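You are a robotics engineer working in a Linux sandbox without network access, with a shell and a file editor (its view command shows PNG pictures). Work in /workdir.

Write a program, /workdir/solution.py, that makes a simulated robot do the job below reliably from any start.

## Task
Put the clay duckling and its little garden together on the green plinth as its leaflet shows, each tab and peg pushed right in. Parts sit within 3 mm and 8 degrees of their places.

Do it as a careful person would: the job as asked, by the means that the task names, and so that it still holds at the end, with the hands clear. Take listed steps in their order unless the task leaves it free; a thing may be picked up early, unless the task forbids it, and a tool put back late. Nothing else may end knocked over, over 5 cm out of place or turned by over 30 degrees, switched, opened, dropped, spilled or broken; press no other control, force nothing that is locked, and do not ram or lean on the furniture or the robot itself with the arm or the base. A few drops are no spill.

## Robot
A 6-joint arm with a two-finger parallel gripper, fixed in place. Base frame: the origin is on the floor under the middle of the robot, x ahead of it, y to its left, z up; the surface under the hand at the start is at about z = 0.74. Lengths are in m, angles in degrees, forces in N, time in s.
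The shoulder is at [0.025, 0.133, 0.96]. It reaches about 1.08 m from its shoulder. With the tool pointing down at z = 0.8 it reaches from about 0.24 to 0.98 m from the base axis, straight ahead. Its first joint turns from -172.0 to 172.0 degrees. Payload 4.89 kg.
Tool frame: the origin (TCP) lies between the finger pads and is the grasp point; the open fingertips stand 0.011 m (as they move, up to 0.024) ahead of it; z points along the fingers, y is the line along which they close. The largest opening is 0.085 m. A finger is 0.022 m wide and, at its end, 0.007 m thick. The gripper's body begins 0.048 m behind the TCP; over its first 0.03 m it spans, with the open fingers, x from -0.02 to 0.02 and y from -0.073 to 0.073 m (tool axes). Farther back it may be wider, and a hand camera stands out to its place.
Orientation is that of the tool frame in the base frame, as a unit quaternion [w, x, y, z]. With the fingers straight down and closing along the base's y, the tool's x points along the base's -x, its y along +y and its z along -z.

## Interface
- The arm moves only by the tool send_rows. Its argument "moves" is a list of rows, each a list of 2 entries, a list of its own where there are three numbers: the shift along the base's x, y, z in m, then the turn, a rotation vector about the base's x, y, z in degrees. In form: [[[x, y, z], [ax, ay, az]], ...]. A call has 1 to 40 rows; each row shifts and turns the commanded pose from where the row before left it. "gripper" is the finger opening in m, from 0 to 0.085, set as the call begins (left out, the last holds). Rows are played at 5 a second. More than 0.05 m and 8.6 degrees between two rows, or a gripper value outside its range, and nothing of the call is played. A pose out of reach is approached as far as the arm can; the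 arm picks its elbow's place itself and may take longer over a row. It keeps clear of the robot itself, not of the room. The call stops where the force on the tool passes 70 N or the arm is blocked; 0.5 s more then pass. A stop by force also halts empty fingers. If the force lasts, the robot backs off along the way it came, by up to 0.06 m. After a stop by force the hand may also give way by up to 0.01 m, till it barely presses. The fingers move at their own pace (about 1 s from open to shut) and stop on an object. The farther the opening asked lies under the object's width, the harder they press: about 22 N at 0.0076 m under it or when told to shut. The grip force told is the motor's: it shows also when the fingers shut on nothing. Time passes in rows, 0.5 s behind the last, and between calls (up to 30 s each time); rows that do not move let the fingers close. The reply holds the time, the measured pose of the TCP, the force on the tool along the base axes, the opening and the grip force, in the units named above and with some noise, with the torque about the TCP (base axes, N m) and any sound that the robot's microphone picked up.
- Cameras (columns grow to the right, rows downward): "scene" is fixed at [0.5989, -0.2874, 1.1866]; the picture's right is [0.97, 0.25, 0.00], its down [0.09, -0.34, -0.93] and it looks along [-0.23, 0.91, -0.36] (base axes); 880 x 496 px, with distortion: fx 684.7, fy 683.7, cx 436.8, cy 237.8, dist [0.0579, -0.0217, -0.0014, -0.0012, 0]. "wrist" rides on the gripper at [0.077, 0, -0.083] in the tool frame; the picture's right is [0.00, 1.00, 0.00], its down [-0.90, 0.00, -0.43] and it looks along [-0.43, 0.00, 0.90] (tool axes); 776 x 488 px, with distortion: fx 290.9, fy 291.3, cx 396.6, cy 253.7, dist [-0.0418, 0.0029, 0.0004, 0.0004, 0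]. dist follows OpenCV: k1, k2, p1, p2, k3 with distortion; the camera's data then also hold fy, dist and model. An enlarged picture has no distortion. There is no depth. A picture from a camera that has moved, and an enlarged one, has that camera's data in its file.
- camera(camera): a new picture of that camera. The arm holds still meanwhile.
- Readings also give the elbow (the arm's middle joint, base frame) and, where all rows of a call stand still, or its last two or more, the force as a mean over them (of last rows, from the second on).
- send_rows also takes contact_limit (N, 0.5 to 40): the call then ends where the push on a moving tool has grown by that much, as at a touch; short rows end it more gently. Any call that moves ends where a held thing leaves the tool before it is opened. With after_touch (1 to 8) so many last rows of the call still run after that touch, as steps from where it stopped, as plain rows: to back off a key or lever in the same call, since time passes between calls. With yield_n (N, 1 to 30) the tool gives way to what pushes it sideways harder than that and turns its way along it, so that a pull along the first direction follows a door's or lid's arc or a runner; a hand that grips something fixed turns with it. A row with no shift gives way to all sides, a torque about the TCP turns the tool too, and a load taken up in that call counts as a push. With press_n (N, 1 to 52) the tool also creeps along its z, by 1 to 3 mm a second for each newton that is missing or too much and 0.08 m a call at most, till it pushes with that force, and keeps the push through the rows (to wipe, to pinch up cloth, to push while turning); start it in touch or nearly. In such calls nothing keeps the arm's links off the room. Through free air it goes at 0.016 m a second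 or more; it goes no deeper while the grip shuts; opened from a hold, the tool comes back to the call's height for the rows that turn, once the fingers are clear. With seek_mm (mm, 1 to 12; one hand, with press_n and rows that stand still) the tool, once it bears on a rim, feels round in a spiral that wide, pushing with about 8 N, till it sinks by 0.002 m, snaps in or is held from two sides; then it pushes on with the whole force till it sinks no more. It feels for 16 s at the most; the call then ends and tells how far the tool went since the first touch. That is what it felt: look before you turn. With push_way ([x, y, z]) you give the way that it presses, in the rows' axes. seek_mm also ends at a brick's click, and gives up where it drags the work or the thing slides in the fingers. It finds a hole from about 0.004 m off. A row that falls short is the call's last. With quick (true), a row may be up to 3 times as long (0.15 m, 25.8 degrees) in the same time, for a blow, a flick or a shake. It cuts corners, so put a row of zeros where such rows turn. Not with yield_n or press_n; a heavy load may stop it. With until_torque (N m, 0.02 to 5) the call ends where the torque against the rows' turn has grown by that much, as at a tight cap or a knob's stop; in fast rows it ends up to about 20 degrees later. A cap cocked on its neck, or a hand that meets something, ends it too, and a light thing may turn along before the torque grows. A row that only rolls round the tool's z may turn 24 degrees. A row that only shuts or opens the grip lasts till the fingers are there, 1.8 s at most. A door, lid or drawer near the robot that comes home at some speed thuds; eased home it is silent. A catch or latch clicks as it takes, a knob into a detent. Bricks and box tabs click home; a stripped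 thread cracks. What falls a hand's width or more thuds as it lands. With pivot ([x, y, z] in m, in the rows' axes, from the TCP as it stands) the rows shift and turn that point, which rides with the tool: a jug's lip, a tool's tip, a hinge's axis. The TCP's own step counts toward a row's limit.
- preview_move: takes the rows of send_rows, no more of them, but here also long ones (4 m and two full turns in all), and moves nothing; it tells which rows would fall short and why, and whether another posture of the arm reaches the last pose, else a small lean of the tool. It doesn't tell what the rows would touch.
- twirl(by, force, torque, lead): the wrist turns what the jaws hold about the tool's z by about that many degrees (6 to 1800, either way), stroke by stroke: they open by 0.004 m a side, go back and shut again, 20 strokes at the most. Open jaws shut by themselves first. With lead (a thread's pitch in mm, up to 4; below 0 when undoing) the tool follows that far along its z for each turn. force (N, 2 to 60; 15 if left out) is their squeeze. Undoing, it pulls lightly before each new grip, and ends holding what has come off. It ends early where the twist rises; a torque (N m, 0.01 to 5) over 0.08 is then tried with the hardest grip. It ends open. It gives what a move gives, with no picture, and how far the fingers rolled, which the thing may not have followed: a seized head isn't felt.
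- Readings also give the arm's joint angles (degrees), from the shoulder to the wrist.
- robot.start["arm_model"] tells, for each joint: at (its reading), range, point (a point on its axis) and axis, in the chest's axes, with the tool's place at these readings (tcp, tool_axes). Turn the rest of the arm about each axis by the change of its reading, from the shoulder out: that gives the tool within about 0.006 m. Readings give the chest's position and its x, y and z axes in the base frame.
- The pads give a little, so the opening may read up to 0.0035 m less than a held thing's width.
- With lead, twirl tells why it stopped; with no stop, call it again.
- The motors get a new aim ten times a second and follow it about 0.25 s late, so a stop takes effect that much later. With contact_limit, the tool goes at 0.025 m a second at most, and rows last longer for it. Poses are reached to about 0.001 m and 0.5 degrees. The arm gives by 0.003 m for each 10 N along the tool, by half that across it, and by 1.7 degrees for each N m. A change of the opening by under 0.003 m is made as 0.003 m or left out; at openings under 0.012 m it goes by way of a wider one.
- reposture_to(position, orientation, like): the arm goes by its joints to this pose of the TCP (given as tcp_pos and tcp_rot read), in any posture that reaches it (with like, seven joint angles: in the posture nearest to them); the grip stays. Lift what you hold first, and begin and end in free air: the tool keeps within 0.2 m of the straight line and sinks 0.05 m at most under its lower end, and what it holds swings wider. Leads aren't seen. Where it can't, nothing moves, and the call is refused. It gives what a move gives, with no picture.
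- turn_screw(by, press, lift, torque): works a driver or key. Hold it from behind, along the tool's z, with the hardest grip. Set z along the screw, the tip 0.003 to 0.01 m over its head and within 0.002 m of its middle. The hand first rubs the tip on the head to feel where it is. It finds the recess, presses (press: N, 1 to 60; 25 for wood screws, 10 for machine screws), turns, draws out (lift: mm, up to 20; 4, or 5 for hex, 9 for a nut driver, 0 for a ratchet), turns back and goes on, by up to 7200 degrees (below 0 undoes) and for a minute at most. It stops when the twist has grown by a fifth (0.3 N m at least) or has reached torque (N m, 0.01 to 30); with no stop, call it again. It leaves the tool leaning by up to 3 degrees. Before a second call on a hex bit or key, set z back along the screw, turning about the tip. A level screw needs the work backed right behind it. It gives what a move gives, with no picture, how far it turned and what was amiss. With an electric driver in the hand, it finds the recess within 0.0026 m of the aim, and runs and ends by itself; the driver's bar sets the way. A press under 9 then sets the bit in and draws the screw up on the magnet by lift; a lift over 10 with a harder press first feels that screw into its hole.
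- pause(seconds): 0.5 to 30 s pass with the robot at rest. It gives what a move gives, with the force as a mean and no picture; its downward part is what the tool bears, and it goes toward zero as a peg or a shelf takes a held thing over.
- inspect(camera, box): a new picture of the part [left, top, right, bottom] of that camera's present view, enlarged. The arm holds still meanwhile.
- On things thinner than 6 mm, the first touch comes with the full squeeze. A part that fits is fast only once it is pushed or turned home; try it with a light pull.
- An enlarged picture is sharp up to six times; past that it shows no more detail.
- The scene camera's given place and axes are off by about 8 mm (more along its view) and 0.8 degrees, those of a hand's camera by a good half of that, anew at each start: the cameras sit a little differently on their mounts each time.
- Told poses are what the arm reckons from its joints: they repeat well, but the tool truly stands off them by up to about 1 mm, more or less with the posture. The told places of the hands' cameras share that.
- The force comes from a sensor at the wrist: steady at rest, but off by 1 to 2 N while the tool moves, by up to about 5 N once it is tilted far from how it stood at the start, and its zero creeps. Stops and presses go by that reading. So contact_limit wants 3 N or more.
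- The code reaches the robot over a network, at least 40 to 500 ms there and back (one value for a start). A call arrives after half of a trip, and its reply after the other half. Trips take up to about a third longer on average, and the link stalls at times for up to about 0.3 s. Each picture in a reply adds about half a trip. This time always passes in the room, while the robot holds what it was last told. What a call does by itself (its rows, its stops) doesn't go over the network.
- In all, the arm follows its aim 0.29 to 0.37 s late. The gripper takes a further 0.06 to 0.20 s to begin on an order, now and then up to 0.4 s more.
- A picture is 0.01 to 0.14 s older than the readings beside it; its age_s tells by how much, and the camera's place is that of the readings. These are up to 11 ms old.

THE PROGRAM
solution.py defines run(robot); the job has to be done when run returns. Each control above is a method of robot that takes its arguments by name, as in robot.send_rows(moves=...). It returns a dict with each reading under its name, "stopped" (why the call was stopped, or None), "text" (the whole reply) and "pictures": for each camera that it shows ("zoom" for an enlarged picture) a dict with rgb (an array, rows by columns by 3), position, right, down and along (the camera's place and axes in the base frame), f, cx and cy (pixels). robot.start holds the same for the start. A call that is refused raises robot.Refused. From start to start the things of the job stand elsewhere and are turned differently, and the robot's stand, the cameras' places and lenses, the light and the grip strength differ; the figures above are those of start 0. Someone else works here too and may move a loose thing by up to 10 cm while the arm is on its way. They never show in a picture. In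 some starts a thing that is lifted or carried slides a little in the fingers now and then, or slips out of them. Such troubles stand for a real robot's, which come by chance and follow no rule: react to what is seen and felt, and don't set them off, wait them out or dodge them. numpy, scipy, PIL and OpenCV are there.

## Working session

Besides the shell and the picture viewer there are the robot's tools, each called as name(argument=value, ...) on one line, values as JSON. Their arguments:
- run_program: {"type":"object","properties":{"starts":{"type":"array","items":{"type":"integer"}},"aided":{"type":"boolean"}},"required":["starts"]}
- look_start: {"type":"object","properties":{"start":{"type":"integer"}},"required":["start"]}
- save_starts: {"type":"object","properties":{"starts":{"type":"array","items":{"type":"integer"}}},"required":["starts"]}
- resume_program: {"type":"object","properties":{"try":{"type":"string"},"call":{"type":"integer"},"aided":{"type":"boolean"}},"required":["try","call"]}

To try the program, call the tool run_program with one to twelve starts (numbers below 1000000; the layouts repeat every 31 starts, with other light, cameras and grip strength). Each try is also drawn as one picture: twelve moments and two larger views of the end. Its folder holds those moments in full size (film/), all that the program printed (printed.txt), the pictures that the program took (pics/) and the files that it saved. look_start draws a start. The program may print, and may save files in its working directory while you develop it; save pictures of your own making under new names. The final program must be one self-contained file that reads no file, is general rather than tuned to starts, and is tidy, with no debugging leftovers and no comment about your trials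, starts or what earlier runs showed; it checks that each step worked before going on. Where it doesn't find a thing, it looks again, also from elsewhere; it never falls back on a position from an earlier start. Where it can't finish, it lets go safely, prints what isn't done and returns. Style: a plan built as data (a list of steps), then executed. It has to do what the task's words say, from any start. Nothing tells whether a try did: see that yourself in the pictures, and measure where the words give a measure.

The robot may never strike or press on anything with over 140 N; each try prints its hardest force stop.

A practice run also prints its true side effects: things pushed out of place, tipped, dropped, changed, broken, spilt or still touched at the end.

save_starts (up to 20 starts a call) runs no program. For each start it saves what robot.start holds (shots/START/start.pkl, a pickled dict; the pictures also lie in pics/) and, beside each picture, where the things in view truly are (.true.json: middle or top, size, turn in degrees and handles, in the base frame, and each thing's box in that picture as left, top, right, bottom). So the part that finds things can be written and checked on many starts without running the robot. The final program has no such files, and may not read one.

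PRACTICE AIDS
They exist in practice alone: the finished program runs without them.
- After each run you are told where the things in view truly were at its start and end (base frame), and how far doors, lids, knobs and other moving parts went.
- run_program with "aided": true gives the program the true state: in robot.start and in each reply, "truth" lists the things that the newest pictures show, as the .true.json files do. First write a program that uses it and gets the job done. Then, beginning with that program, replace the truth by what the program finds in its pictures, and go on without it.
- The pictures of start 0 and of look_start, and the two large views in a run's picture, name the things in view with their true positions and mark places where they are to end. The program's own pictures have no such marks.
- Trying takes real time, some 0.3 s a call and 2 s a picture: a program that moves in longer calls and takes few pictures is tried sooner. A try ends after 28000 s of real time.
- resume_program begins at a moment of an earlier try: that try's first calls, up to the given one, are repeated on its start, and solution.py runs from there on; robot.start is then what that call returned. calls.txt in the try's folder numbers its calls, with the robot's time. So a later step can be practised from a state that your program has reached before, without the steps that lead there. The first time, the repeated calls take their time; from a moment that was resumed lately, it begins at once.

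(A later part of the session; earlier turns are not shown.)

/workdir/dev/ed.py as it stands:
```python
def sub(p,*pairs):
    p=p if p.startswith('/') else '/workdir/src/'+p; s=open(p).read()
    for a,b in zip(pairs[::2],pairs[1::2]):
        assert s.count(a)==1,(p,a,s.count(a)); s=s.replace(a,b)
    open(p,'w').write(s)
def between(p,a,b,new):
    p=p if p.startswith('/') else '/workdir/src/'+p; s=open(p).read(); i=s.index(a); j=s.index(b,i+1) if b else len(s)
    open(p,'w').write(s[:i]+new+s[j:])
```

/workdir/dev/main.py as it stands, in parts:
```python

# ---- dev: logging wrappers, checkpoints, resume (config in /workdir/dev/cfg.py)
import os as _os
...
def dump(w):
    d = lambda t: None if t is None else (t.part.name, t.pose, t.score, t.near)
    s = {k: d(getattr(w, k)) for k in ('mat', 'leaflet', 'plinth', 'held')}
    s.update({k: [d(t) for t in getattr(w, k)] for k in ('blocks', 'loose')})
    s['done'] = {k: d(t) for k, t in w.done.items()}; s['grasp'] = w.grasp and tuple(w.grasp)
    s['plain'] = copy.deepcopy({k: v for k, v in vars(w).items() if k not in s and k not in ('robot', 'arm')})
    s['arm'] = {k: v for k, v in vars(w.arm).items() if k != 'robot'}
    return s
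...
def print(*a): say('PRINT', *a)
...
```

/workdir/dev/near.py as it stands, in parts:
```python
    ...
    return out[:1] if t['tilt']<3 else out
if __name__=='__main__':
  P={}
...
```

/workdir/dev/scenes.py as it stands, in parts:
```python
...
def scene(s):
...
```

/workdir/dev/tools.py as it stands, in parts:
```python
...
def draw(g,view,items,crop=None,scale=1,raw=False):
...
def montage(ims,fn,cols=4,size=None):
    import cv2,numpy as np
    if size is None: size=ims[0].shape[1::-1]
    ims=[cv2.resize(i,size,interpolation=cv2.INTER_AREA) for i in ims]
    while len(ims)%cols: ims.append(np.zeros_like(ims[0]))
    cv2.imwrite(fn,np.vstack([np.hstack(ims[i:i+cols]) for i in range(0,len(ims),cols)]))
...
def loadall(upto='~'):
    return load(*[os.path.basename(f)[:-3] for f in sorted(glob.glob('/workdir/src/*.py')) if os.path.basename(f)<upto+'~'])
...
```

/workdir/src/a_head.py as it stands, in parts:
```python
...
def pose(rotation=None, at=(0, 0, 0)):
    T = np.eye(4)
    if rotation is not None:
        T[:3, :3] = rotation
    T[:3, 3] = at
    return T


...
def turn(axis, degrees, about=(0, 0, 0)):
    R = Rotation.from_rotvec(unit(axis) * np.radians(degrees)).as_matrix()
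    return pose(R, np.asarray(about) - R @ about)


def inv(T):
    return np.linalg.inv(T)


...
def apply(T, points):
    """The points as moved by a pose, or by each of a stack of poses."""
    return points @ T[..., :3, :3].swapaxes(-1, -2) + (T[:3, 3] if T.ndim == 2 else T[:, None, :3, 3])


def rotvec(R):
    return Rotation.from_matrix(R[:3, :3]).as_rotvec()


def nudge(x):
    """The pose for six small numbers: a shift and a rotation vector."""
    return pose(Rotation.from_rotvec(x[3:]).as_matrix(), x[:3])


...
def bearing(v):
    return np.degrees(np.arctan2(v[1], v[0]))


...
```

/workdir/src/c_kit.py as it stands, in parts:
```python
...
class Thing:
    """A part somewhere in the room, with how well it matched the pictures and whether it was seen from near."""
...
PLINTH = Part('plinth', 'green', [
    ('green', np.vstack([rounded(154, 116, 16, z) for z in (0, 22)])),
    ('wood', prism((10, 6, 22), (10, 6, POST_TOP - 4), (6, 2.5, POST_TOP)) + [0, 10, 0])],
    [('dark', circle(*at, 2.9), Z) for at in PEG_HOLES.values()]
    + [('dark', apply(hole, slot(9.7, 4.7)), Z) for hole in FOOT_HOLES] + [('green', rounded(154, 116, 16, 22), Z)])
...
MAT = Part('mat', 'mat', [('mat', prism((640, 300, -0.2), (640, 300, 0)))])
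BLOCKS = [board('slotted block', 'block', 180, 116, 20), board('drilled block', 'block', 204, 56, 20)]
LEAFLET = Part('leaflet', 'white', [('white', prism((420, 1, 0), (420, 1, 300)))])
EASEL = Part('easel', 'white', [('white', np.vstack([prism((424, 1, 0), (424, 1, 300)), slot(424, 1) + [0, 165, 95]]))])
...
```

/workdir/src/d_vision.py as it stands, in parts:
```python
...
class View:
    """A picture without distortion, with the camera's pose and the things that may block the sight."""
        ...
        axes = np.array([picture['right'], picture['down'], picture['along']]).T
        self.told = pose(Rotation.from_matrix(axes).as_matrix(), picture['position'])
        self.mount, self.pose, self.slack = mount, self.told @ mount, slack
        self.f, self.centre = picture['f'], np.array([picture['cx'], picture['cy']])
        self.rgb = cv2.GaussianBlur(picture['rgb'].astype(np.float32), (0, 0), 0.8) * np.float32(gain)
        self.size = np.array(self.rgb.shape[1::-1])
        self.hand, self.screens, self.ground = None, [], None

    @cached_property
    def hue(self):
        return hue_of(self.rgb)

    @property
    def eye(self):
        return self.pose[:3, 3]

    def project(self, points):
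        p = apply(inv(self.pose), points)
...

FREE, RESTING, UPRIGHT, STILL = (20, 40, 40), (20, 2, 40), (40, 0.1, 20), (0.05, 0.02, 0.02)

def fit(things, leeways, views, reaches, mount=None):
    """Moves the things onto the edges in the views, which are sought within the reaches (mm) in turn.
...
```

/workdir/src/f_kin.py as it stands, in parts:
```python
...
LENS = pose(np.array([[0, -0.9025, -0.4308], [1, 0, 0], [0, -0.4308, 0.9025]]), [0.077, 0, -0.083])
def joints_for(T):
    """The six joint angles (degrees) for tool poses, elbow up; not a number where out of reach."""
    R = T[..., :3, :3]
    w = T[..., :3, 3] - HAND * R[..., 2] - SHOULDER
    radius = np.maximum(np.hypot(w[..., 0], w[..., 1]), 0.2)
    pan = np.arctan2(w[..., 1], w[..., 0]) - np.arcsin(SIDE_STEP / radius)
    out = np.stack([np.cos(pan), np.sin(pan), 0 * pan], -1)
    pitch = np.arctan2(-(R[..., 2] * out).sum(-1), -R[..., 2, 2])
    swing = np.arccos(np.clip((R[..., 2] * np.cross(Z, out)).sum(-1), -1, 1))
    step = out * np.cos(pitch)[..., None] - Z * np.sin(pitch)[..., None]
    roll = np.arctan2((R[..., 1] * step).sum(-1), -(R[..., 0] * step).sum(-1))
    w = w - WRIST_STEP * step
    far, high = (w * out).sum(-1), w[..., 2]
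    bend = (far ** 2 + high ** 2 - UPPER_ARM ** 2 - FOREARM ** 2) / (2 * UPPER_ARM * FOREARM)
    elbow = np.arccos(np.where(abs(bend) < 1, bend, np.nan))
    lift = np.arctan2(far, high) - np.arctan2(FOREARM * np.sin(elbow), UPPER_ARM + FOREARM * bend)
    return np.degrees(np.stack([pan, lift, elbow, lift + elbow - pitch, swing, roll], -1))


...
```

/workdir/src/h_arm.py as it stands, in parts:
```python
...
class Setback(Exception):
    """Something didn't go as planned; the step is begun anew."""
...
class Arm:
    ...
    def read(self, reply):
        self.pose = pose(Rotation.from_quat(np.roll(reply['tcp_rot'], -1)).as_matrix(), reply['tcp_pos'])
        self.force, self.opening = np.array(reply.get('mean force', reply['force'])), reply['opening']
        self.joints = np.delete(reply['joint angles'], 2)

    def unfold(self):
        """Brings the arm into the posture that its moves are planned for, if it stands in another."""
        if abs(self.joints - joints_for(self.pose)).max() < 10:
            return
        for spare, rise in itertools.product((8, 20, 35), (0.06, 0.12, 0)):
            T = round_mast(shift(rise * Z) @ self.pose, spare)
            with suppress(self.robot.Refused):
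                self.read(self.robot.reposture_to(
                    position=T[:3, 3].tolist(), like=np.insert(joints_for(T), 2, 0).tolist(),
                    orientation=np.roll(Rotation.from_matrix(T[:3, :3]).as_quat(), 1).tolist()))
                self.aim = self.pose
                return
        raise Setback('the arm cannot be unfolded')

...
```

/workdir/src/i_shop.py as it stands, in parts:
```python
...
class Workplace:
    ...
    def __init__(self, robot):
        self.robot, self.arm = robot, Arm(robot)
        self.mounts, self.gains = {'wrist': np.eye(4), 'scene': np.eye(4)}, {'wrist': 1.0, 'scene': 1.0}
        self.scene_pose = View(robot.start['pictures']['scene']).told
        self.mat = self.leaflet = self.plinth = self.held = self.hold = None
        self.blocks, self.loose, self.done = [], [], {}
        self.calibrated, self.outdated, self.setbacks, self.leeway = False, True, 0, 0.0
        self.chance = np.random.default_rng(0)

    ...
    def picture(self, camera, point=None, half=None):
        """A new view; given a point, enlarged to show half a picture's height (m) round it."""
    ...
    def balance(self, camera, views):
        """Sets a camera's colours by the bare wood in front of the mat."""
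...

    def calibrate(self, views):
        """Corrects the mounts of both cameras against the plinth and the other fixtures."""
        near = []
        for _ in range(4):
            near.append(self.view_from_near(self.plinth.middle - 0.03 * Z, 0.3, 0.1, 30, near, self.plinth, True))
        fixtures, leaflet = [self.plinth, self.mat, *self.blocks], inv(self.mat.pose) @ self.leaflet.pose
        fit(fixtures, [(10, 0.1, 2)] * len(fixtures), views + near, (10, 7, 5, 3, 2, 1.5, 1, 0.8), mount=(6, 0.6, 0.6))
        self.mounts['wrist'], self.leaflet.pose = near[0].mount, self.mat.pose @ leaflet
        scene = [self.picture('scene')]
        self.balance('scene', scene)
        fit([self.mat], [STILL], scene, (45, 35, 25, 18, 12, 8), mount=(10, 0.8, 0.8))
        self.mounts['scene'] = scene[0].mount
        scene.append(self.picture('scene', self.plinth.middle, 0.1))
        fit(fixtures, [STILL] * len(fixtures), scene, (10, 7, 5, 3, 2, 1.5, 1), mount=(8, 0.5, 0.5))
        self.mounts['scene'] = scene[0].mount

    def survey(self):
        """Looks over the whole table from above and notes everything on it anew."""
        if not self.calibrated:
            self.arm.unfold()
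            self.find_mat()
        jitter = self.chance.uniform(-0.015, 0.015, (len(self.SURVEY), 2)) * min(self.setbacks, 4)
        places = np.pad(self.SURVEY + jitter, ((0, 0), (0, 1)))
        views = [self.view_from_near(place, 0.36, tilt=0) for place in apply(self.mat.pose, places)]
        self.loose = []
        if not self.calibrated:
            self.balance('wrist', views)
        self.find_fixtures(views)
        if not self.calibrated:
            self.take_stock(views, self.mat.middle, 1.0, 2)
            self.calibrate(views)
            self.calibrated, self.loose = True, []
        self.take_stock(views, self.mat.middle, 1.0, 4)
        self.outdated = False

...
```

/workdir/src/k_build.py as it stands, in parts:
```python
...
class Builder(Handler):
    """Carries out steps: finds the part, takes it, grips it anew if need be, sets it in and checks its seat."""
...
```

```bash
cd /workdir && cat > dev/pr.py <<'E'
# replay from the pictures of a try made with the final build: P=Pics('036_start3106'); w=P.builder()
import sys,json,glob,os; sys.path.insert(0,'/workdir/dev')
from tools import *
import cv2,numpy as np
g=loadall(); globals().update(g); np.set_printoptions(precision=2,suppress=True,linewidth=200)
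class Pics:
    def __init__(s,d):
        s.d=f'/workdir/runs/{d}/pics/'; s.ns=sorted(int(os.path.basename(f)[:-9]) for f in glob.glob(s.d+'*_zoom.png')); s.k=0
        s.start={'pictures':{c:s.load('000_'+c) for c in('scene','wrist')},'force':[0,0,0],'opening':.085,'joint angles':[0]*7}
        T=s.tool(s.start['pictures']['wrist']); s.start.update(tcp_pos=T[:3,3],tcp_rot=np.roll(Rotation.from_matrix(T[:3,:3]).as_quat(),1))
    def load(s,n):
        p=json.load(open(s.d+n+'.json')); p['rgb']=cv2.imread(s.d+n+'.png')[:,:,::-1].copy(); return p
    def tool(s,p): return View(p).told@inv(LENS)
    def pic(s,n): return s.load('%03d_zoom'%n)
    def is_scene(s,p): return np.allclose(p['position'],s.start['pictures']['scene']['position'],atol=1e-3)
    def inspect(s,camera,box):
        p=s.pic(s.ns[s.k]); s.k+=1; assert s.is_scene(p)==(camera=='scene'),(s.ns[s.k-1],camera)
        if camera=='wrist': s.w.arm.pose=s.w.arm.aim=s.tool(p)
        return {'pictures':{'zoom':p}}
    def builder(s):
        s.w=w=Builder(s); w.arm.unfold=lambda:None; w.go=lambda *a,**k:None; w.arm.line=lambda *a,**k:None
        w.view_from_near=lambda *a,**k:w.picture('wrist'); return w
    def view(s,n):
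        s.k=s.ns.index(n); return s.w.picture('scene' if s.is_scene(s.pic(n)) else 'wrist')
E
cat > /tmp/r1.py <<'E'
import sys; sys.path.insert(0,'/workdir/dev')
from pr import *
P=Pics('036_start3106'); w=P.builder()
w.survey()
print('gains',w.gains); 
for c,m in w.mounts.items(): print(c,m[:3,3]*1000,np.degrees(rotvec(m)))
for t in [w.plinth,w.mat,*w.blocks,*w.loose]: print(t.part.name,(t.middle*1000).round(1),round(bearing(t.pose[:3,0]),1),round(t.score,2))
print([n for n in P.ns if P.is_scene(P.pic(n))][:8])
ims=[]
for n in (23,25,32,33,151,152):
    v=P.view(n); pl=Thing(PLINTH,w.plinth.pose); v.screens=[s for s in v.screens if s is not w.plinth]; ims.append(draw(g,v,[pl])); fit([pl],[(1.5,.05,1)],[v],(4,3,2,1.2,.8)); print(n,pl.score,(pl.middle-w.plinth.middle)*1000)
montage(ims,'/tmp/a.png',2,(776,488))
E
python3 /tmp/r1.py
```

```text
gains {'wrist': array([0.95, 0.92, 0.89], dtype=float32), 'scene': array([0.96, 0.97, 1.06], dtype=float32)}
wrist [ 0.24 -0.5   3.48] [-0.34 -0.04  0.32]
scene [-2.93  4.88 -3.96] [1.18 0.49 0.61]
plinth [471.  585.6 802. ] -67.5 0.02
mat [415.2 599.1 739.9] -45.0 0.44
slotted block [263.1 673.2 750.6] 135.0 0.41
drilled block [355.  765.2 750.6] 135.0 0.4
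tulip [239.1 482.5 747. ] -112.9 0.44
body [391.9 477.8 763.4] 144.6 0.6
head [606.9 457.  758.8] -142.6 0.61
wing [142.4 497.9 746. ] -96.4 0.54
wing [346.1 940.5 745.8] 33.6 0.48
tail [ 93.8 611.7 746.9] 22.9 0.47
hat [310.5 433.8 751.2] 89.3 0.67
toadstool [315.6 503.2 763.2] 112.1 0.56
collar [520.1 365.2 745.5] 62.4 0.61
egg [357.  530.1 760.8] 79.3 0.83
beak [530.6 461.6 745.6] -27.5 0.76
foot [174.1 774.6 753.3] -1.3 0.34
foot [283.1 547.7 748.6] -100.0 0.61
bobble [239.1 823.  752.3] 171.3 0.83
[1, 32, 33, 152, 197, 243, 289, 337]
23 0.9078352310292417 [0.14 0.14 0.  ]
25 0.9561717043535235 [ 0.27 -0.27  0.19]
32 0.017811232008345362 [-0.    0.08  0.11]
33 0.017330064220423616 [0.02 0.04 0.04]
151 0.9732502926392226 [ 0.15 -0.2  -0.05]
152 0.03991965792122163 [-0.03  0.24  0.32]
```

View /tmp/a.png

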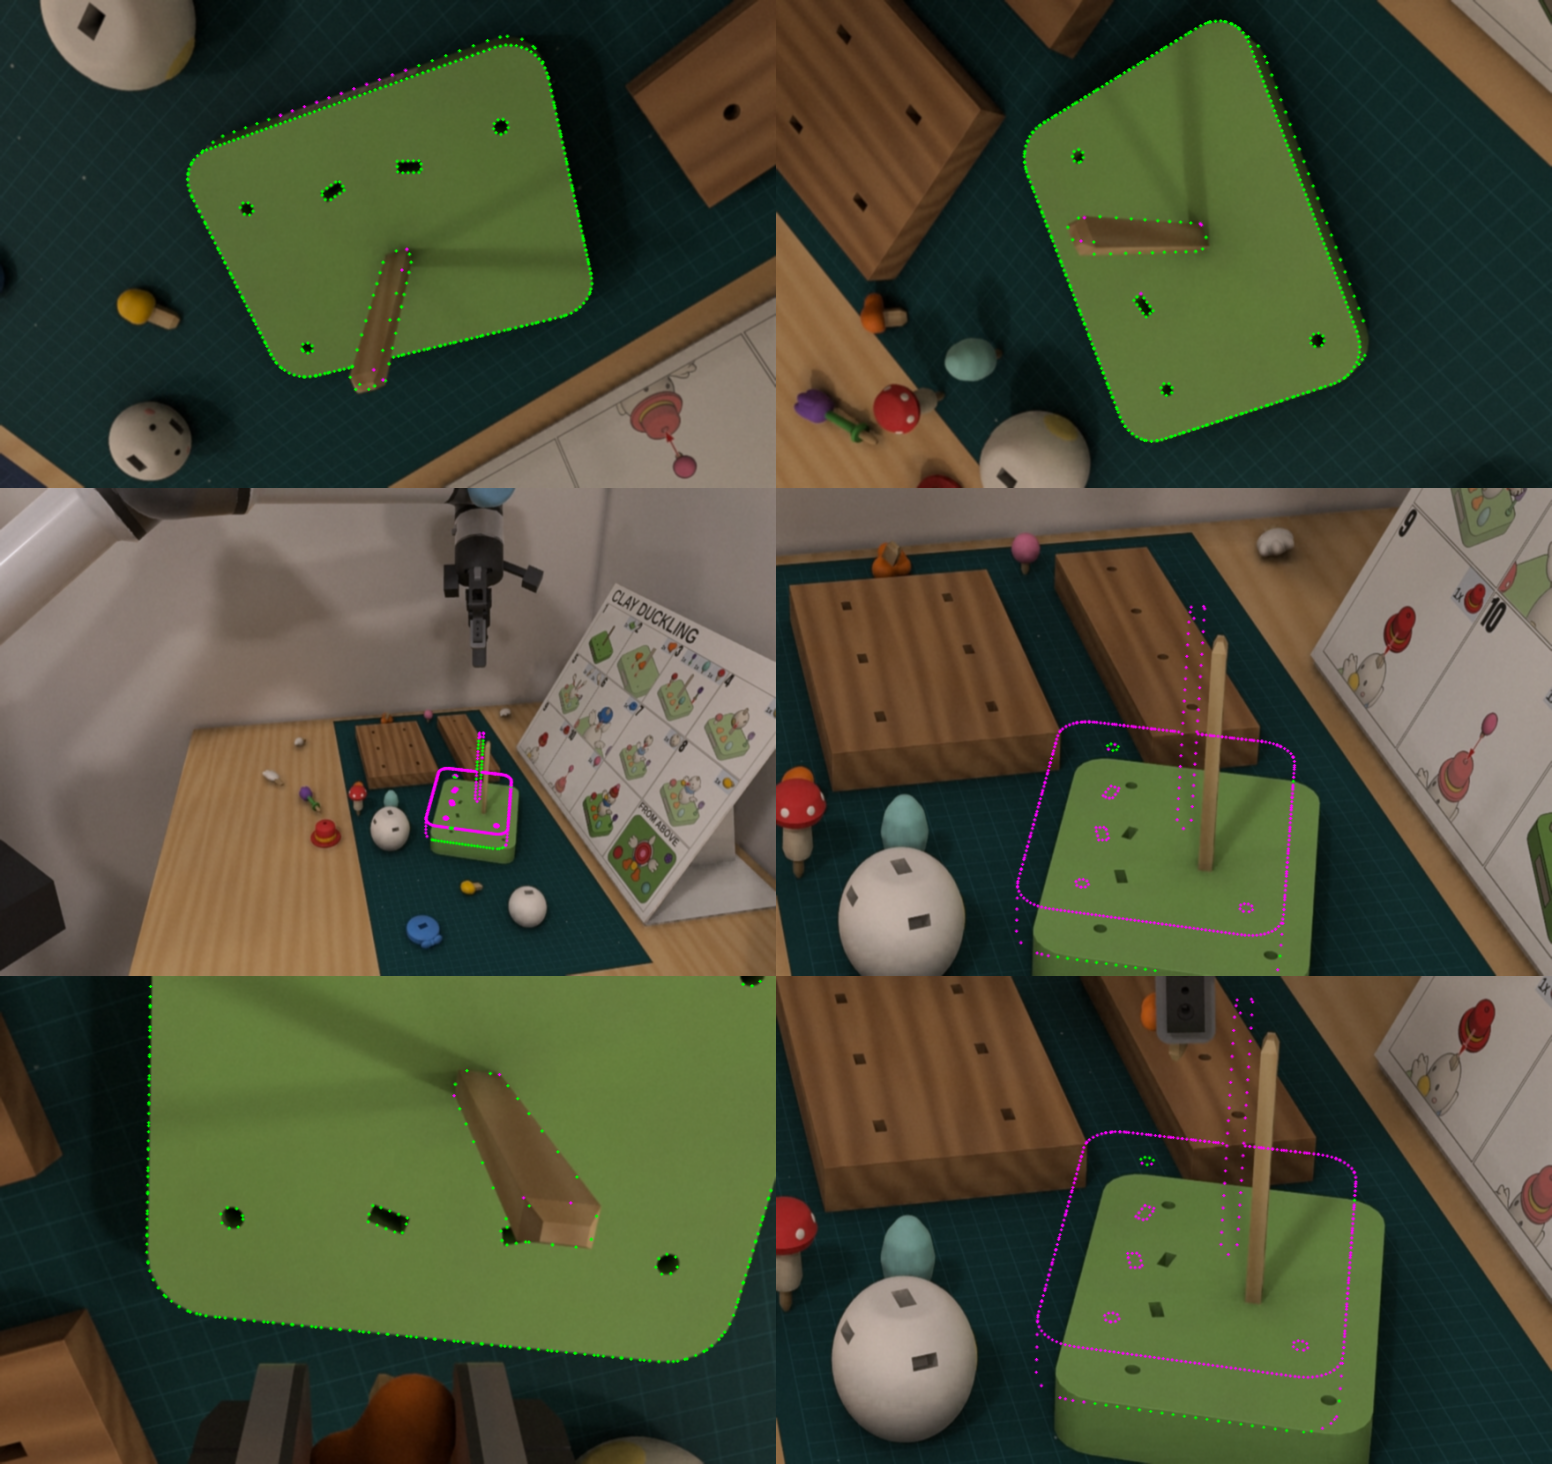

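```bash
cd /workdir && cat > /tmp/r2.py <<'E'
# collect calibration cases: state just before the scene calibration + the two scene pictures
import sys; sys.path.insert(0,'/workdir/dev')
from pr import *
import pickle
out={}
for d in sorted(os.listdir('/workdir/runs')):
    if d[:3] not in sys.argv[1:] : continue
    try:
        P=Pics(d); w=P.builder(); w.take_stock=lambda *a,**k:[]
        w.survey()
        sc=[n for n in P.ns if P.is_scene(P.pic(n))][1:3]
        out[d]=dict(things={k:(t.part.name,t.pose) for k,t in dict(mat=w.mat,plinth=w.plinth,leaflet=w.leaflet,b0=w.blocks[0],b1=w.blocks[1]).items()},tool=w.arm.pose,mount=w.mounts['scene'],sc=sc)
        m=w.mounts['scene']; print(d,(m[:3,3]*1000).round(1),np.degrees(rotvec(m)),round(w.plinth.score,2),flush=True)
    except Exception as e: print(d,'ERR',repr(e)[:80])
pickle.dump(out,open('/tmp/cal_%s.pkl'%sys.argv[1],'wb'))
E
ls runs | cut -c1-3 | uniq -c | tr '\n' ' '; (OMP_NUM_THREADS=1 python3 /tmp/r2.py 036 035 030 > /tmp/o1.txt & OMP_NUM_THREADS=1 python3 /tmp/r2.py 034 033 021 > /tmp/o2.txt; wait); cat /tmp/o1.txt /tmp/o2.txt
```

```text
      1 002       1 003       1 004       1 005       1 006       1 007       1 008       6 009       4 010       2 011       2 012       6 013       2 014      10 015      12 016      12 017      12 018      12 019       6 020      12 021       2 024       2 029      12 030       1 031       1 032      12 033      12 034      12 035      12 036 030_start1005 [-2.1  5.8  0.4] [-0.07 -0.8   0.5 ] 0.85
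030_start1073 [-4.  -2.3 -8.9] [ 0.39  0.08 -0.36] 0.81
030_start1197 ERR AssertionError((21, 'wrist'))
030_start125 [ -1.2  -4.6 -13.9] [0.49 0.29 0.4 ] 0.83
030_start143 [2.7 0.5 6.7] [ 0.59  1.09 -0.08] 0.74
030_start19 [  2.2 -14.7  -8.3] [-0.07 -0.36 -0.26] 0.86
030_start21 [3.6 0.2 1.2] [0.47 0.43 0.38] 0.75
030_start24 [ 3.6 -1.7 -3.5] [ 0.84  0.71 -0.7 ] 0.8
030_start26 [ -1.6 -11.3  -2.8] [0.25 0.75 0.01] 0.84
030_start50 [ 4.1 -2.7  2.7] [1.27 0.18 0.77] 0.05
030_start52 [-9.7 -8.4 -4.5] [-0.01 -0.53  0.35] 0.8
030_start81 ERR AssertionError((21, 'wrist'))
035_start2237 [-1.5  0.8 -0.1] [-0.25  0.29  0.14] 0.78
035_start2243 [-4.7 -2.4  9.4] [-0.73  0.29  0.06] 0.81
035_start2244 [-2.  -5.2 -0. ] [-0.37 -0.25  0.33] 0.87
035_start2251 [1.3 6.7 3.1] [ 0.25 -0.24  0.02] 0.88
035_start2252 [-0.5 -1.2  7.4] [ 1.06 -0.72  0.47] 0.83
035_start2253 [ -6.    1.9 -14.8] [-0.17 -0.04 -0.11] 0.79
035_start2254 [ 7.6  1.1 -5.4] [-0.3   0.33 -0.01] 0.77
035_start2255 [-8.3 -0.9  7. ] [-0.12 -0.45 -0.26] 0.8
035_start2256 [-5.5 -6.3  4.4] [-0.49  0.35  0.82] 0.8
035_start2257 [ -0.2  -6.1 -11.9] [-0.99  0.22  0.32] 0.78
035_start2258 [  9.2 -12.    1.4] [-0.19 -0.28 -0.41] 0.85
035_start2259 [ 2.  -3.5  2. ] [-0.45 -0.54 -0.08] 0.82
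036_start3100 [ 3.1 -0.9  7.5] [ 1.06 -0.11  0.03] 0.82
036_start3101 [-3.5 -3.7  7. ] [-0.35 -0.64  0.3 ] 0.77
036_start3102 [-1.1 -1.1 -1.7] [-1.07 -0.83  0.27] 0.77
036_start3103 [ -2.  -11.4 -17. ] [ 0.05 -0.67  0.44] 0.81
036_start3104 [ 2.1  3.6 15.7] [-0.31  0.21 -0.11] 0.88
036_start3106 [-3.   4.9 -3.8] [1.18 0.49 0.61] 0.02
036_start3107 [  0.6  -5.8 -13.6] [-0.25 -0.69 -0.86] 0.84
036_start3108 [ 1.1  0.6 -5.3] [ 0.32 -0.19 -0.13] 0.79
036_start3109 [ 0.5 -5.2  6.3] [-0.24 -0.17 -0.37] 0.79
036_start3110 [-0.2 -7.7  1. ] [ 0.57 -0.06 -0.43] 0.84
036_start3113 [-3.2 -3.3 -6.9] [0.19 0.18 0.6 ] 0.87
036_start3114 [ 5.5 -1.7  5.3] [0.79 0.22 0.08] 0.02
021_start16 [  2.6  -0.8 -13.2] [-0.55  0.06  0.67] 0.81
021_start17 [-2.9  0.4  6.7] [0.06 0.48 0.16] 0.8
021_start18 [ 3.5  5.6 -9.5] [-0.16 -0.03 -0.39] 0.8
021_start19 [  0.7 -14.6  -8.6] [-0.08 -0.26 -0.28] 0.85
021_start20 [ 0.2  2.8 -7.6] [-0.08 -0.19 -0.22] 0.9
021_start21 [ 3.5 -0.1  1. ] [0.45 0.43 0.38] 0.75
021_start22 [-3.4  7.3 -4.7] [-0.07  0.13  0.32] 0.83
021_start23 [ 1.3 -5.1  9.7] [-0.02  0.13 -0.14] 0.84
021_start24 [ 3.5 -1.6 -3.5] [ 0.84  0.71 -0.71] 0.8
021_start25 [ -2.6 -14.3  14.3] [ 0.19 -0.59 -0.07] 0.88
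021_start26 [ -1.7 -11.3  -2.8] [0.25 0.75 0.01] 0.83
021_start27 [-4.8  2.3  3. ] [ 0.46  0.41 -0.2 ] 0.8
033_start2171 [ -8.3   0.3 -12. ] [-0.14 -0.55  1.41] 0.8
033_start2173 [-12.3  10.3  -1.2] [-0.09  0.05  0.75] 0.75
033_start2175 [-0.8 -7.3 -1.6] [-0.72 -0.08  0.24] 0.78
033_start2178 [  3.8   0.7 -10.2] [-0.22  0.17  0.22] 0.84
033_start2179 [ -0.4   2.9 -10.9] [-0.29 -0.76 -0.12] 0.83
033_start2182 [ 1.9 -0.7 -3.2] [0.45 0.77 0.37] 0.77
033_start2183 [-3.4  1.7 -9.2] [ 0.27 -0.59 -0.3 ] 0.83
033_start2184 [ 2.1 -3.3  0.8] [-0.39  0.93 -0.46] 0.83
033_start2189 [-6.8 -1.  -5.2] [ 0.03  0.01 -0.51] 0.82
033_start2191 [-6.9  7.  -6.3] [ 0.32  0.83 -0.24] 0.83
033_start2194 [ 1.9 -3.3 -9.5] [-0.94 -0.29  0.37] 0.86
033_start2196 [  0.7  -3.9 -18. ] [ 0.02 -0.48 -0.2 ] 0.79
034_start2182 [ 1.8 -0.7 -3.1] [0.44 0.77 0.36] 0.77
034_start2201 [ 1.4  5.1 -6.7] [-0.22  0.21  0.33] 0.82
034_start2203 [ 1.2  2.8 -5.8] [ 0.24  0.   -0.04] 0.84
034_start2205 [ 4.2 -6.5 -1. ] [-0.22  0.22 -0.12] 0.76
034_start2207 [ 0.3 -5.1  6.9] [ 0.08 -0.75  0.5 ] 0.83
034_start2208 [0.5 5.1 6.3] [-0.09  0.52 -0.31] 0.82
034_start2211 [ 0.2  2.3 -0.8] [ 0.92 -0.32 -0.01] 0.82
034_start2212 [  1.7  -2.2 -16.8] [ 0.11 -0.57  0.53] 0.78
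034_start2216 [-7.1 -5.3 -0.4] [-0.33  1.01 -0.11] 0.83
034_start2217 [-0.7  2.4 -6.6] [ 0.52 -0.18  0.03] 0.77
034_start2218 [-4.6  0.  -4.6] [ 0.17 -0.29 -0.55] 0.78
034_start2219 [ -7.1  -0.7 -21.2] [ 0.43 -0.29  0.08] 0.79
```

```bash
cd /workdir && cat > /tmp/r3.py <<'E'
import sys; sys.path.insert(0,'/workdir/dev')
from pr import *
import pickle,time
C={**pickle.load(open('/tmp/cal_036.pkl','rb')),**pickle.load(open('/tmp/cal_034.pkl','rb'))}
_P={p.name:p for p in BLOCKS+[PLINTH,MAT,LEAFLET,EASEL]}
def case(d):
    c=C[d]; P=Pics(d); w=P.builder(); T={k:Thing(_P[n],p) for k,(n,p) in c['things'].items()}
    w.mat,w.plinth,w.leaflet,w.blocks=T['mat'],T['plinth'],T['leaflet'],[T['b0'],T['b1']]; w.arm.pose=w.arm.aim=c['tool']
    P.k=P.ns.index(c['sc'][0]); return P,w,c
if __name__=='__main__':
    ims=[]
    for d in ('036_start3106','036_start3114','030_start50'):
        P,w,c=case(d); v=w.picture('scene'); w.balance('scene',[v]); fx=[w.plinth,w.mat,*w.blocks]
        ims.append(draw(g,v,fx))
        fit([w.mat],[STILL],[v],(45,35,25,18,12,8),mount=(10,.8,.8)); print(d,v.mount[:3,3]*1000,np.degrees(rotvec(v.mount)),w.mat.score)
        ims.append(draw(g,v,fx))
    montage(ims,'/tmp/a.png',2,(800,450))
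E
python3 /tmp/r3.py
```

```text
036_start3106 [-1.72 -1.36 -2.03] [0.63 0.43 0.29] 0.5225591319591774
036_start3114 [ 3.94 -4.31  2.71] [0.63 0.3  0.06] 0.7458495804609924
030_start50 [ 0.57 -5.33  3.11] [0.95 0.39 0.33] 0.4752346963094009
```

View /tmp/a.png

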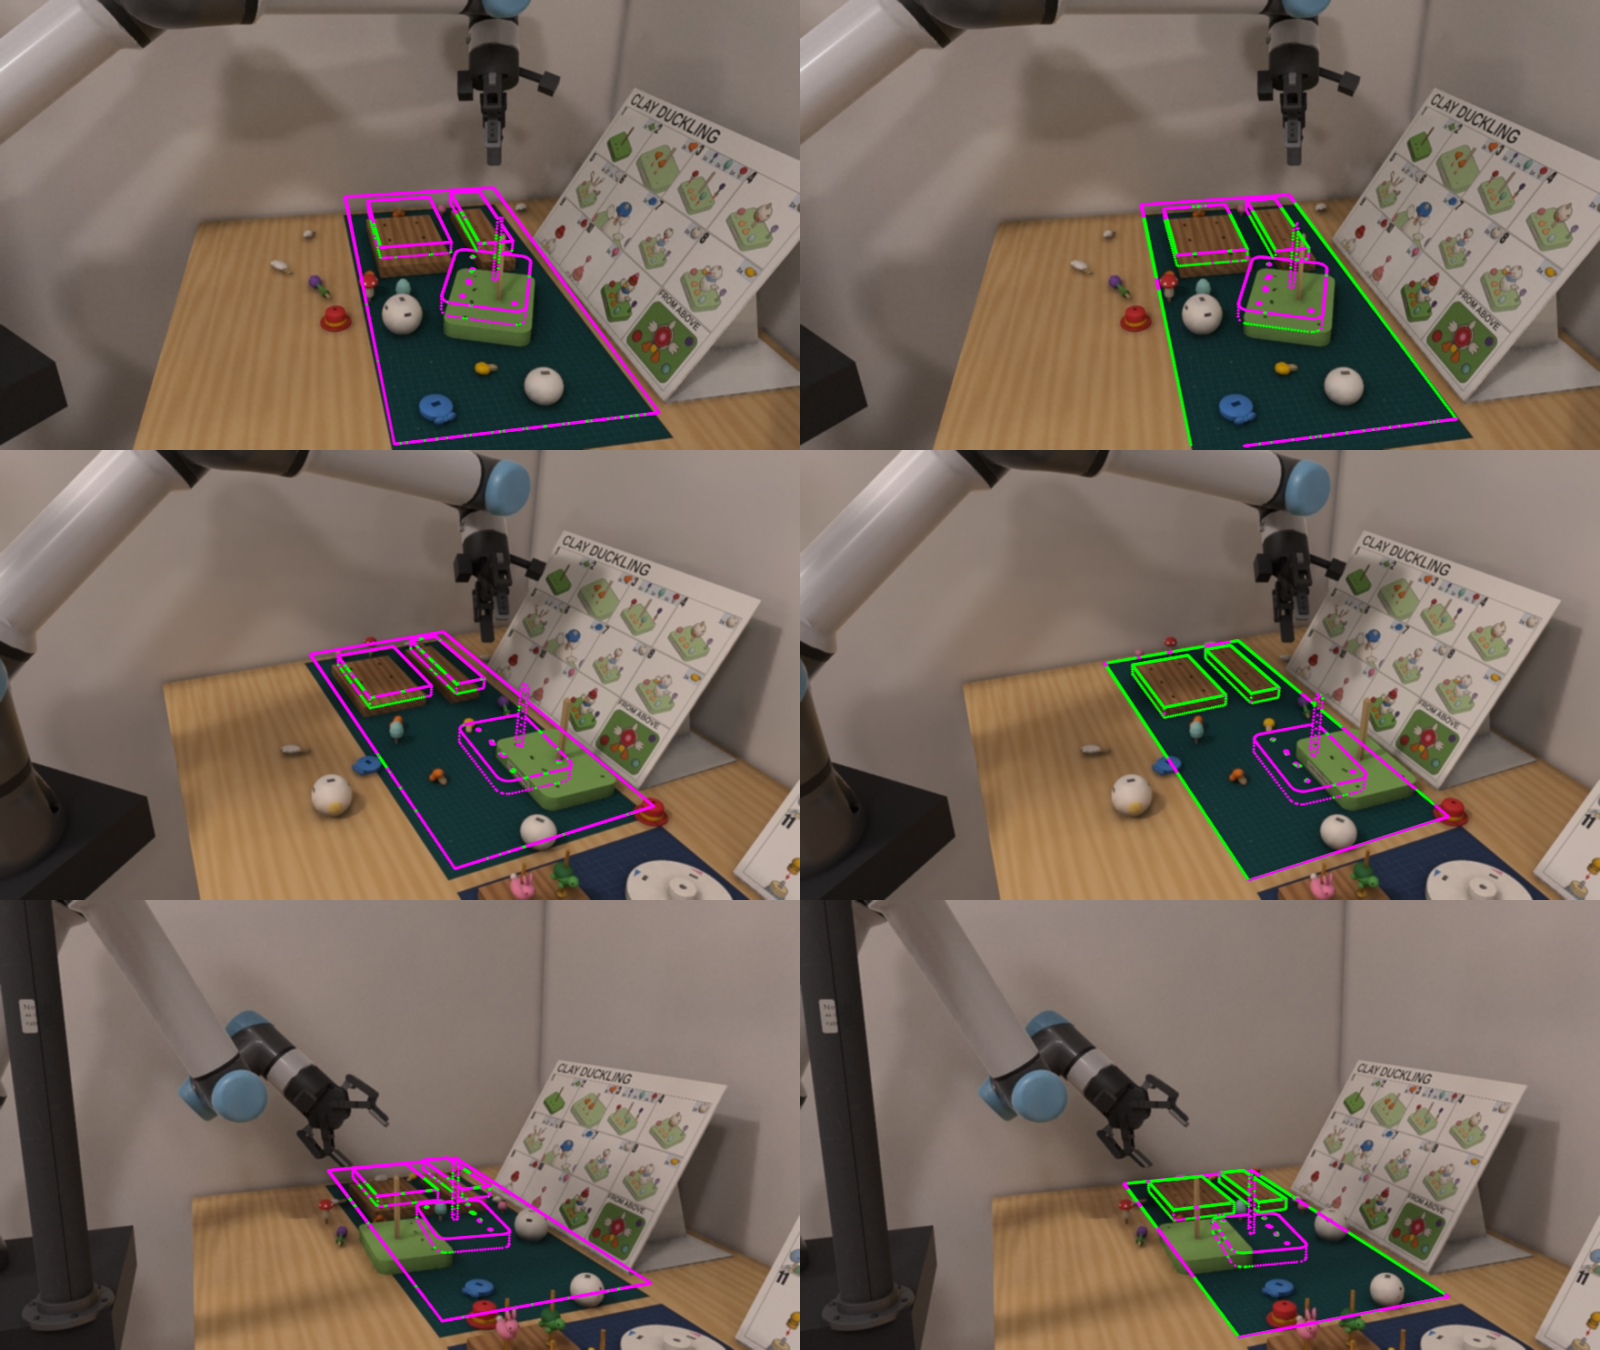

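```bash
cd /workdir && cat > /tmp/e.py <<'E'
exec(open('/workdir/dev/ed.py').read())
sub('i_shop.py','''    def calibrate(self, views):
        """Corrects the mounts of both cameras against the plinth and the other fixtures."""
''','''    def calibrate_wrist(self, views):
        """Corrects the mount of the hand's camera against the plinth and the other fixtures."""
''','''        scene = [self.picture('scene')]
        self.balance('scene', scene)
        fit([self.mat], [STILL], scene, (45, 35, 25, 18, 12, 8), mount=(10, 0.8, 0.8))
        self.mounts['scene'] = scene[0].mount
        scene.append(self.picture('scene', self.plinth.middle, 0.1))
        fit(fixtures, [STILL] * len(fixtures), scene, (10, 7, 5, 3, 2, 1.5, 1), mount=(8, 0.5, 0.5))
        self.mounts['scene'] = scene[0].mount
''','''
    def calibrate_scene(self):
        """Corrects the mount of the fixed camera against the fixtures, beginning from many guesses."""
        fixtures, whole, trials = [self.plinth, self.mat, *self.blocks], self.picture('scene'), []
        self.balance('scene', [whole])
        for pitch, yaw in itertools.product((-2.4, -1.2, 0, 1.2, 2.4), (-1.6, 0, 1.6)):
            view = whole.mounted(turn(X, pitch) @ turn(Y, yaw))
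            fit(fixtures, [STILL] * len(fixtures), [view], (35, 25, 18, 12, 8, 5, 4), mount=(10, 0.8, 0.8))
            trials.append((sum(fixture.score for fixture in fixtures), view.mount))
        self.mounts['scene'] = max(trials, key=lambda trial: trial[0])[1]
        views = [whole.mounted(self.mounts['scene']), self.picture('scene', self.plinth.middle, 0.1)]
        fit(fixtures, [STILL] * len(fixtures), views, (7, 5, 3, 2, 1.5, 1), mount=(8, 0.5, 0.5))
        self.mounts['scene'] = views[0].mount
        if self.plinth.score < 0.45:
            raise Setback('the cameras do not agree about the plinth')
''','''            self.calibrate(views)
''','''            self.calibrate_wrist(views)
            self.calibrate_scene()
''')
sub('d_vision.py','''    @cached_property
    def hue(self):''','''    def mounted(self, mount):
        """The same picture, taken to come from a camera that sits otherwise on its mount."""
        view = copy.copy(self)
        view.mount, view.pose = mount, self.told @ mount
        return view

    @cached_property
    def hue(self):''','(0.05, 0.02, 0.02)','(0.01, 0.005, 0.005)')
E
python3 /tmp/e.py && cat > /tmp/r4.py <<'E'
exec(open('/tmp/r3.py').read().split("if __name__")[0])
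rng=np.random.default_rng(int(sys.argv[1])); ds=sorted(C)[int(sys.argv[1])::2]
def run(d,E=None):
    P,w,c=case(d); pic0=P.pic
    if E is not None:
        def inspect(camera,box):
            p=pic0(P.ns[P.k]); P.k+=1; T=View(p).told@E
            p.update(position=T[:3,3],right=T[:3,0],down=T[:3,1],along=T[:3,2]); return {'pictures':{'zoom':p}}
        P.inspect=inspect
    ok=True; t=time.time()
    try: w.calibrate_scene()
    except Setback: ok=False
    return ok,w,time.time()-t
for d in ds:
    ok,w,t=run(d); m=w.mounts['scene']; D=inv(C[d]['mount'])@m; s=f"{d} {ok} s{w.plinth.score:.2f} {t:.1f}s {(m[:3,3]*1000).round(1)} {np.degrees(rotvec(m))} | "
    if not ok: print(s); continue
    for k in range(4):
        # the true mount error becomes N
        N=nudge(np.r_[rng.normal(0,[.010,.010,.018]),np.radians(rng.normal(0,1.1,3))]); ok2,w2,_=run(d,m@inv(N))
        told=View(P0:=Pics(d).pic(C[d]['sc'][0])).told; q=w.plinth.middle
        e=np.linalg.norm((apply(inv(told@m@inv(N)@w2.mounts['scene']),q)-apply(inv(told@m),q))[:2])*1000
        off=np.linalg.norm((apply(inv(told@m@inv(N)),q)-apply(inv(told@m),q))[:2])*1000
        s+=f"{off:.0f}>{e:.1f}{'' if ok2 else ' FAIL'}  "
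    print(s,flush=True)
E
(OMP_NUM_THREADS=1 python3 /tmp/r4.py 0 > /tmp/o1.txt 2>&1 & OMP_NUM_THREADS=1 python3 /tmp/r4.py 1 > /tmp/o2.txt 2>&1; wait); cat /tmp/o1.txt /tmp/o2.txt | cut -c1-150
```

```text
021_start16 True s0.79 1.6s [  2.4  -2.2 -15.3] [-0.6   0.06  0.72] | 13>0.2  41>0.2  40>0.4  26>0.1  
021_start18 True s0.80 1.8s [ 3.5  5.4 -9.7] [-0.16 -0.03 -0.38] | 18>0.1  13>0.0  40>0.0  42>0.0  
021_start20 True s0.90 1.8s [ 0.2  2.7 -7.7] [-0.08 -0.19 -0.22] | 40>0.0  35>0.0  4>0.0  56>0.0  
021_start22 True s0.82 1.8s [-3.7  7.4 -4.7] [-0.07  0.14  0.32] | 22>0.0  30>0.1  32>0.0  32>0.0  
021_start24 True s0.80 1.8s [ 3.4 -1.5 -3.4] [ 0.85  0.72 -0.71] | 20>0.1  18>0.0  24>0.0  26>0.0  
021_start26 True s0.84 1.9s [ -2.  -11.7  -3.1] [0.23 0.76 0.02] | 35>0.1  42>0.1  29>0.1  18>0.1  
030_start1005 True s0.85 2.1s [-2.   5.9  0.5] [-0.07 -0.81  0.5 ] | 12>0.1  8>0.0  39>0.0  3>0.1  
030_start125 True s0.83 1.7s [ -1.3  -5.3 -14.7] [0.47 0.3  0.42] | 39>0.3  48>0.1  14>0.1  53>0.3  
030_start19 True s0.84 2.1s [  1.3 -16.7  -9.9] [-0.17 -0.31 -0.2 ] | 34>0.2  39>0.1  22>0.1  14>0.2  
030_start24 True s0.80 1.7s [ 3.5 -1.6 -3.5] [ 0.84  0.72 -0.71] | 58>0.0  19>0.0  20>0.1  62>0.2  
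030_start50 False s0.05 1.7s [ 5.2 -1.5  3.1] [1.33 0.13 0.76] | 
033_start2171 True s0.80 1.8s [ -8.7  -0.5 -12.7] [-0.18 -0.53  1.44] | 41>0.1  45>0.1  23>0.0  39>0.0  
033_start2175 True s0.78 1.8s [-1.  -8.2 -2.2] [-0.76 -0.07  0.27] | 27>0.0  36>0.1  35>0.1  23>1.9  
033_start2179 True s0.83 2.0s [ -0.3   2.9 -10.9] [-0.29 -0.76 -0.12] | 34>0.0  32>0.0  71>0.0  16>0.0  
033_start2183 True s0.83 1.7s [-3.3  1.7 -9.2] [ 0.28 -0.6  -0.3 ] | 14>0.0  31>0.0  12>0.0  15>0.0  
033_start2189 True s0.82 1.7s [-6.9 -1.1 -5.3] [ 0.03  0.02 -0.51] | 37>0.1  38>0.0  45>0.1  33>0.0  
033_start2194 True s0.86 1.8s [  1.7  -4.  -10.1] [-0.97 -0.28  0.39] | 37>0.1  24>0.0  36>0.0  41>0.0  
034_start2182 True s0.77 2.1s [ 1.8 -0.9 -3.3] [0.43 0.77 0.37] | 25>0.0  17>0.0  21>0.0  34>0.0  
034_start2203 True s0.84 1.9s [ 1.6  3.1 -5.6] [ 0.25 -0.02 -0.05] | 28>0.1  17>0.2  30>0.2  28>0.1  
034_start2207 True s0.83 1.9s [ 0.6 -5.1  6.9] [ 0.08 -0.76  0.51] | 22>0.1  21>0.0  24>0.1  4>0.0  
034_start2211 True s0.82 1.8s [ 0.4  2.6 -0.6] [ 0.93 -0.33 -0.01] | 29>0.0  25>0.0  15>0.3  68>0.1  
034_start2216 True s0.83 1.8s [-7.3 -5.4 -0.4] [-0.34  1.02 -0.11] | 15>0.0  21>0.0  25>0.0  41>0.0  
034_start2218 True s0.78 1.8s [-4.8  0.  -4.7] [ 0.17 -0.28 -0.55] | 26>0.0  21>0.0  33>0.1  25>0.0  
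035_start2237 True s0.79 2.0s [-3.5 -0.5 -0.8] [-0.31  0.4   0.16] | 15>0.2  16>0.1  14>0.3  15>0.1  
035_start2244 True s0.88 2.0s [-2.  -5.4 -0.2] [-0.38 -0.25  0.34] | 2>0.0  10>0.0  16>0.0  17>0.0  
035_start2252 True s0.83 1.7s [-0.3 -1.1  7.5] [ 1.06 -0.73  0.47] | 32>0.1  31>0.1  19>0.3  45>0.1  
035_start2254 True s0.77 2.0s [ 7.8  1.  -5.5] [-0.31  0.32 -0.  ] | 55>0.1  17>0.1  46>0.0  26>0.2  
035_start2256 True s0.80 2.0s [-5.7 -6.8  4.1] [-0.51  0.36  0.83] | 20>0.1  7>0.0  8>0.0  32>0.0  
035_start2258 True s0.85 2.0s [  9.1 -12.6   1.1] [-0.21 -0.27 -0.39] | 35>0.0  11>0.0  46>0.4  7>0.0  
036_start3100 True s0.81 1.9s [ 3.3 -0.4  7.9] [ 1.09 -0.12  0.02] | 38>0.1  31>0.0  20>0.1  51>0.1  
036_start3102 True s0.78 1.9s [-1.5 -2.  -2.3] [-1.11 -0.8   0.3 ] | 40>0.1  26>0.1  23>0.1  33>0.2  
036_start3104 True s0.88 2.1s [ 2.1  4.  16.1] [-0.29  0.21 -0.12] | 27>0.0  30>0.2  30>0.1  35>0.1  
036_start3107 True s0.84 2.0s [  0.5  -6.2 -14. ] [-0.27 -0.69 -0.85] | 19>0.0  53>0.0  15>0.1  2>0.1  
036_start3109 True s0.79 2.0s [ 0.5 -5.2  6.4] [-0.24 -0.17 -0.37] | 50>0.0  29>0.0  45>0.1  13>0.0  
036_start3113 True s0.87 2.3s [-3.2 -3.4 -7.1] [0.19 0.18 0.61] | 26>0.0  17>0.0  16>0.0  20>0.0  
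021_start17 True s0.80 1.8s [-3.1  0.3  6.7] [0.05 0.49 0.16] | 36>0.0  6>0.0  14>0.0  13>0.0  
021_start19 True s0.84 1.8s [  0.1 -16.2  -9.7] [-0.15 -0.23 -0.23] | 26>0.2  57>0.0  33>0.0  12>0.1  
021_start21 True s0.75 1.9s [3.8 0.2 1.2] [0.47 0.42 0.38] | 30>0.1  16>0.0  23>0.0  24>0.0  
021_start23 True s0.84 1.8s [ 1.3 -5.1  9.7] [-0.02  0.13 -0.14] | 17>0.0  30>0.0  18>0.0  30>0.0  
021_start25 True s0.88 1.9s [ -2.6 -14.5  14.3] [ 0.18 -0.58 -0.07] | 15>0.0  14>0.0  13>0.0  20>0.0  
021_start27 True s0.80 1.9s [-4.9  2.5  3.2] [ 0.47  0.42 -0.22] | 70>0.2  26>0.0  19>0.0  39>0.0  
030_start1073 True s0.80 1.7s [-4.8 -2.8 -9.4] [ 0.37  0.11 -0.36] | 22>0.0  19>0.3  10>0.7  43>0.1  
030_start143 True s0.75 1.6s [2.1 0.8 7.6] [ 0.6   1.11 -0.1 ] | 8>0.1  39>0.3  74>0.2  21>0.7  
030_start21 True s0.75 1.8s [3.8 0.4 1.4] [0.48 0.41 0.37] | 29>0.1  48>0.1  41>0.0  6>0.0  
030_start26 True s0.84 1.8s [ -1.9 -11.8  -3.1] [0.23 0.76 0.02] | 11>0.0  30>0.0  25>0.1  16>0.0  
030_start52 True s0.81 1.6s [-10.1  -9.2  -5.1] [-0.04 -0.51  0.36] | 58>0.1  24>0.2  19>0.3  41>0.1  
033_start2173 True s0.75 1.6s [-13.8   9.8  -1.7] [-0.11  0.12  0.75] | 24>0.1  58>2.8  28>0.6  6>0.2  
033_start2178 True s0.85 1.7s [  3.8   0.5 -10.3] [-0.23  0.17  0.24] | 20>0.0  31>0.0  9>0.0  12>0.0  
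033_start2182 True s0.77 2.0s [ 1.8 -0.9 -3.4] [0.43 0.77 0.37] | 29>0.0  39>0.0  14>0.1  31>0.0  
033_start2184 True s0.83 1.9s [ 1.5 -3.9  0.5] [-0.42  0.96 -0.45] | 20>0.1  21>0.1  41>0.1  24>0.1  
033_start2191 True s0.82 1.7s [-7.6  7.1 -6.2] [ 0.33  0.87 -0.25] | 12>0.1  49>0.0  32>0.0  20>0.0  
033_start2196 True s0.79 2.0s [  1.1  -4.  -18.3] [ 0.01 -0.5  -0.19] | 26>0.1  11>0.3  27>0.2  16>0.2  
034_start2201 True s0.82 1.8s [ 1.2  4.7 -7. ] [-0.24  0.22  0.34] | 27>0.2  25>0.0  12>0.0  41>0.0  
034_start2205 True s0.77 2.0s [ 4.  -6.9 -1.3] [-0.24  0.23 -0.1 ] | 30>0.0  5>0.1  21>0.0  6>0.0  
034_start2208 True s0.82 1.7s [0.7 5.7 6.9] [-0.07  0.51 -0.33] | 46>0.1  17>0.0  18>0.0  17>0.0  
034_start2212 True s0.79 1.8s [  2.6  -2.5 -17.4] [ 0.1  -0.6   0.55] | 57>0.4  37>0.4  29>0.5  60>0.0  
034_start2217 True s0.76 1.9s [-0.2  3.1 -6.4] [ 0.54 -0.2   0.01] | 6>0.3  43>0.3  45>0.3  43>0.8  
034_start2219 True s0.78 1.7s [ -7.3  -1.  -22. ] [ 0.42 -0.29  0.09] | 27>0.4  49>0.2  3>0.1  38>0.2  
035_start2243 True s0.81 1.8s [-5.  -2.8  9.3] [-0.75  0.31  0.06] | 37>0.0  19>0.0  33>0.0  6>0.1  
035_start2251 True s0.88 1.8s [1.4 7.4 3.6] [ 0.28 -0.25 -0.  ] | 21>0.1  31>0.0  18>1.0  39>0.0  
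035_start2253 True s0.79 2.0s [ -6.4   1.5 -15.2] [-0.18 -0.02 -0.11] | 6>0.1  36>0.1  29>0.0  8>0.0  
035_start2255 True s0.80 1.9s [-8.9 -1.1  6.8] [-0.13 -0.41 -0.26] | 53>0.1  29>0.1  6>0.1  47>0.0  
035_start2257 True s0.79 1.9s [ -0.7  -7.  -12.9] [-1.03  0.25  0.33] | 31>0.0  17>0.1  39>0.0  20>0.2  
035_start2259 True s0.82 1.9s [ 2.  -3.7  1.8] [-0.46 -0.54 -0.07] | 23>0.0  31>0.0  25>0.1  18>0.0  
036_start3101 True s0.77 2.0s [-4.1 -4.1  6.7] [-0.38 -0.61  0.3 ] | 16>0.4  51>0.8  7>0.4  7>0.3  
036_start3103 True s0.82 2.0s [ -2.  -12.1 -17.5] [ 0.02 -0.67  0.46] | 6>0.1  31>0.1  20>0.0  10>0.0  
036_start3106 True s0.89 2.0s [-2.9 -1.  24.8] [1.67 0.18 0.5 ] | 12>0.0  22>0.0  20>0.0  17>0.0  
036_start3108 True s0.79 2.0s [ 1.4  0.9 -5.3] [ 0.33 -0.21 -0.13] | 46>0.0  8>0.1  12>0.1  40>0.1  
036_start3110 True s0.84 2.2s [-0.3 -7.9  0.9] [ 0.56 -0.06 -0.43] | 30>0.3  30>0.0  28>0.0  14>0.0  
036_start3114 False s0.02 2.1s [ 5.8 -0.2  6.2] [0.87 0.21 0.05] | 
```

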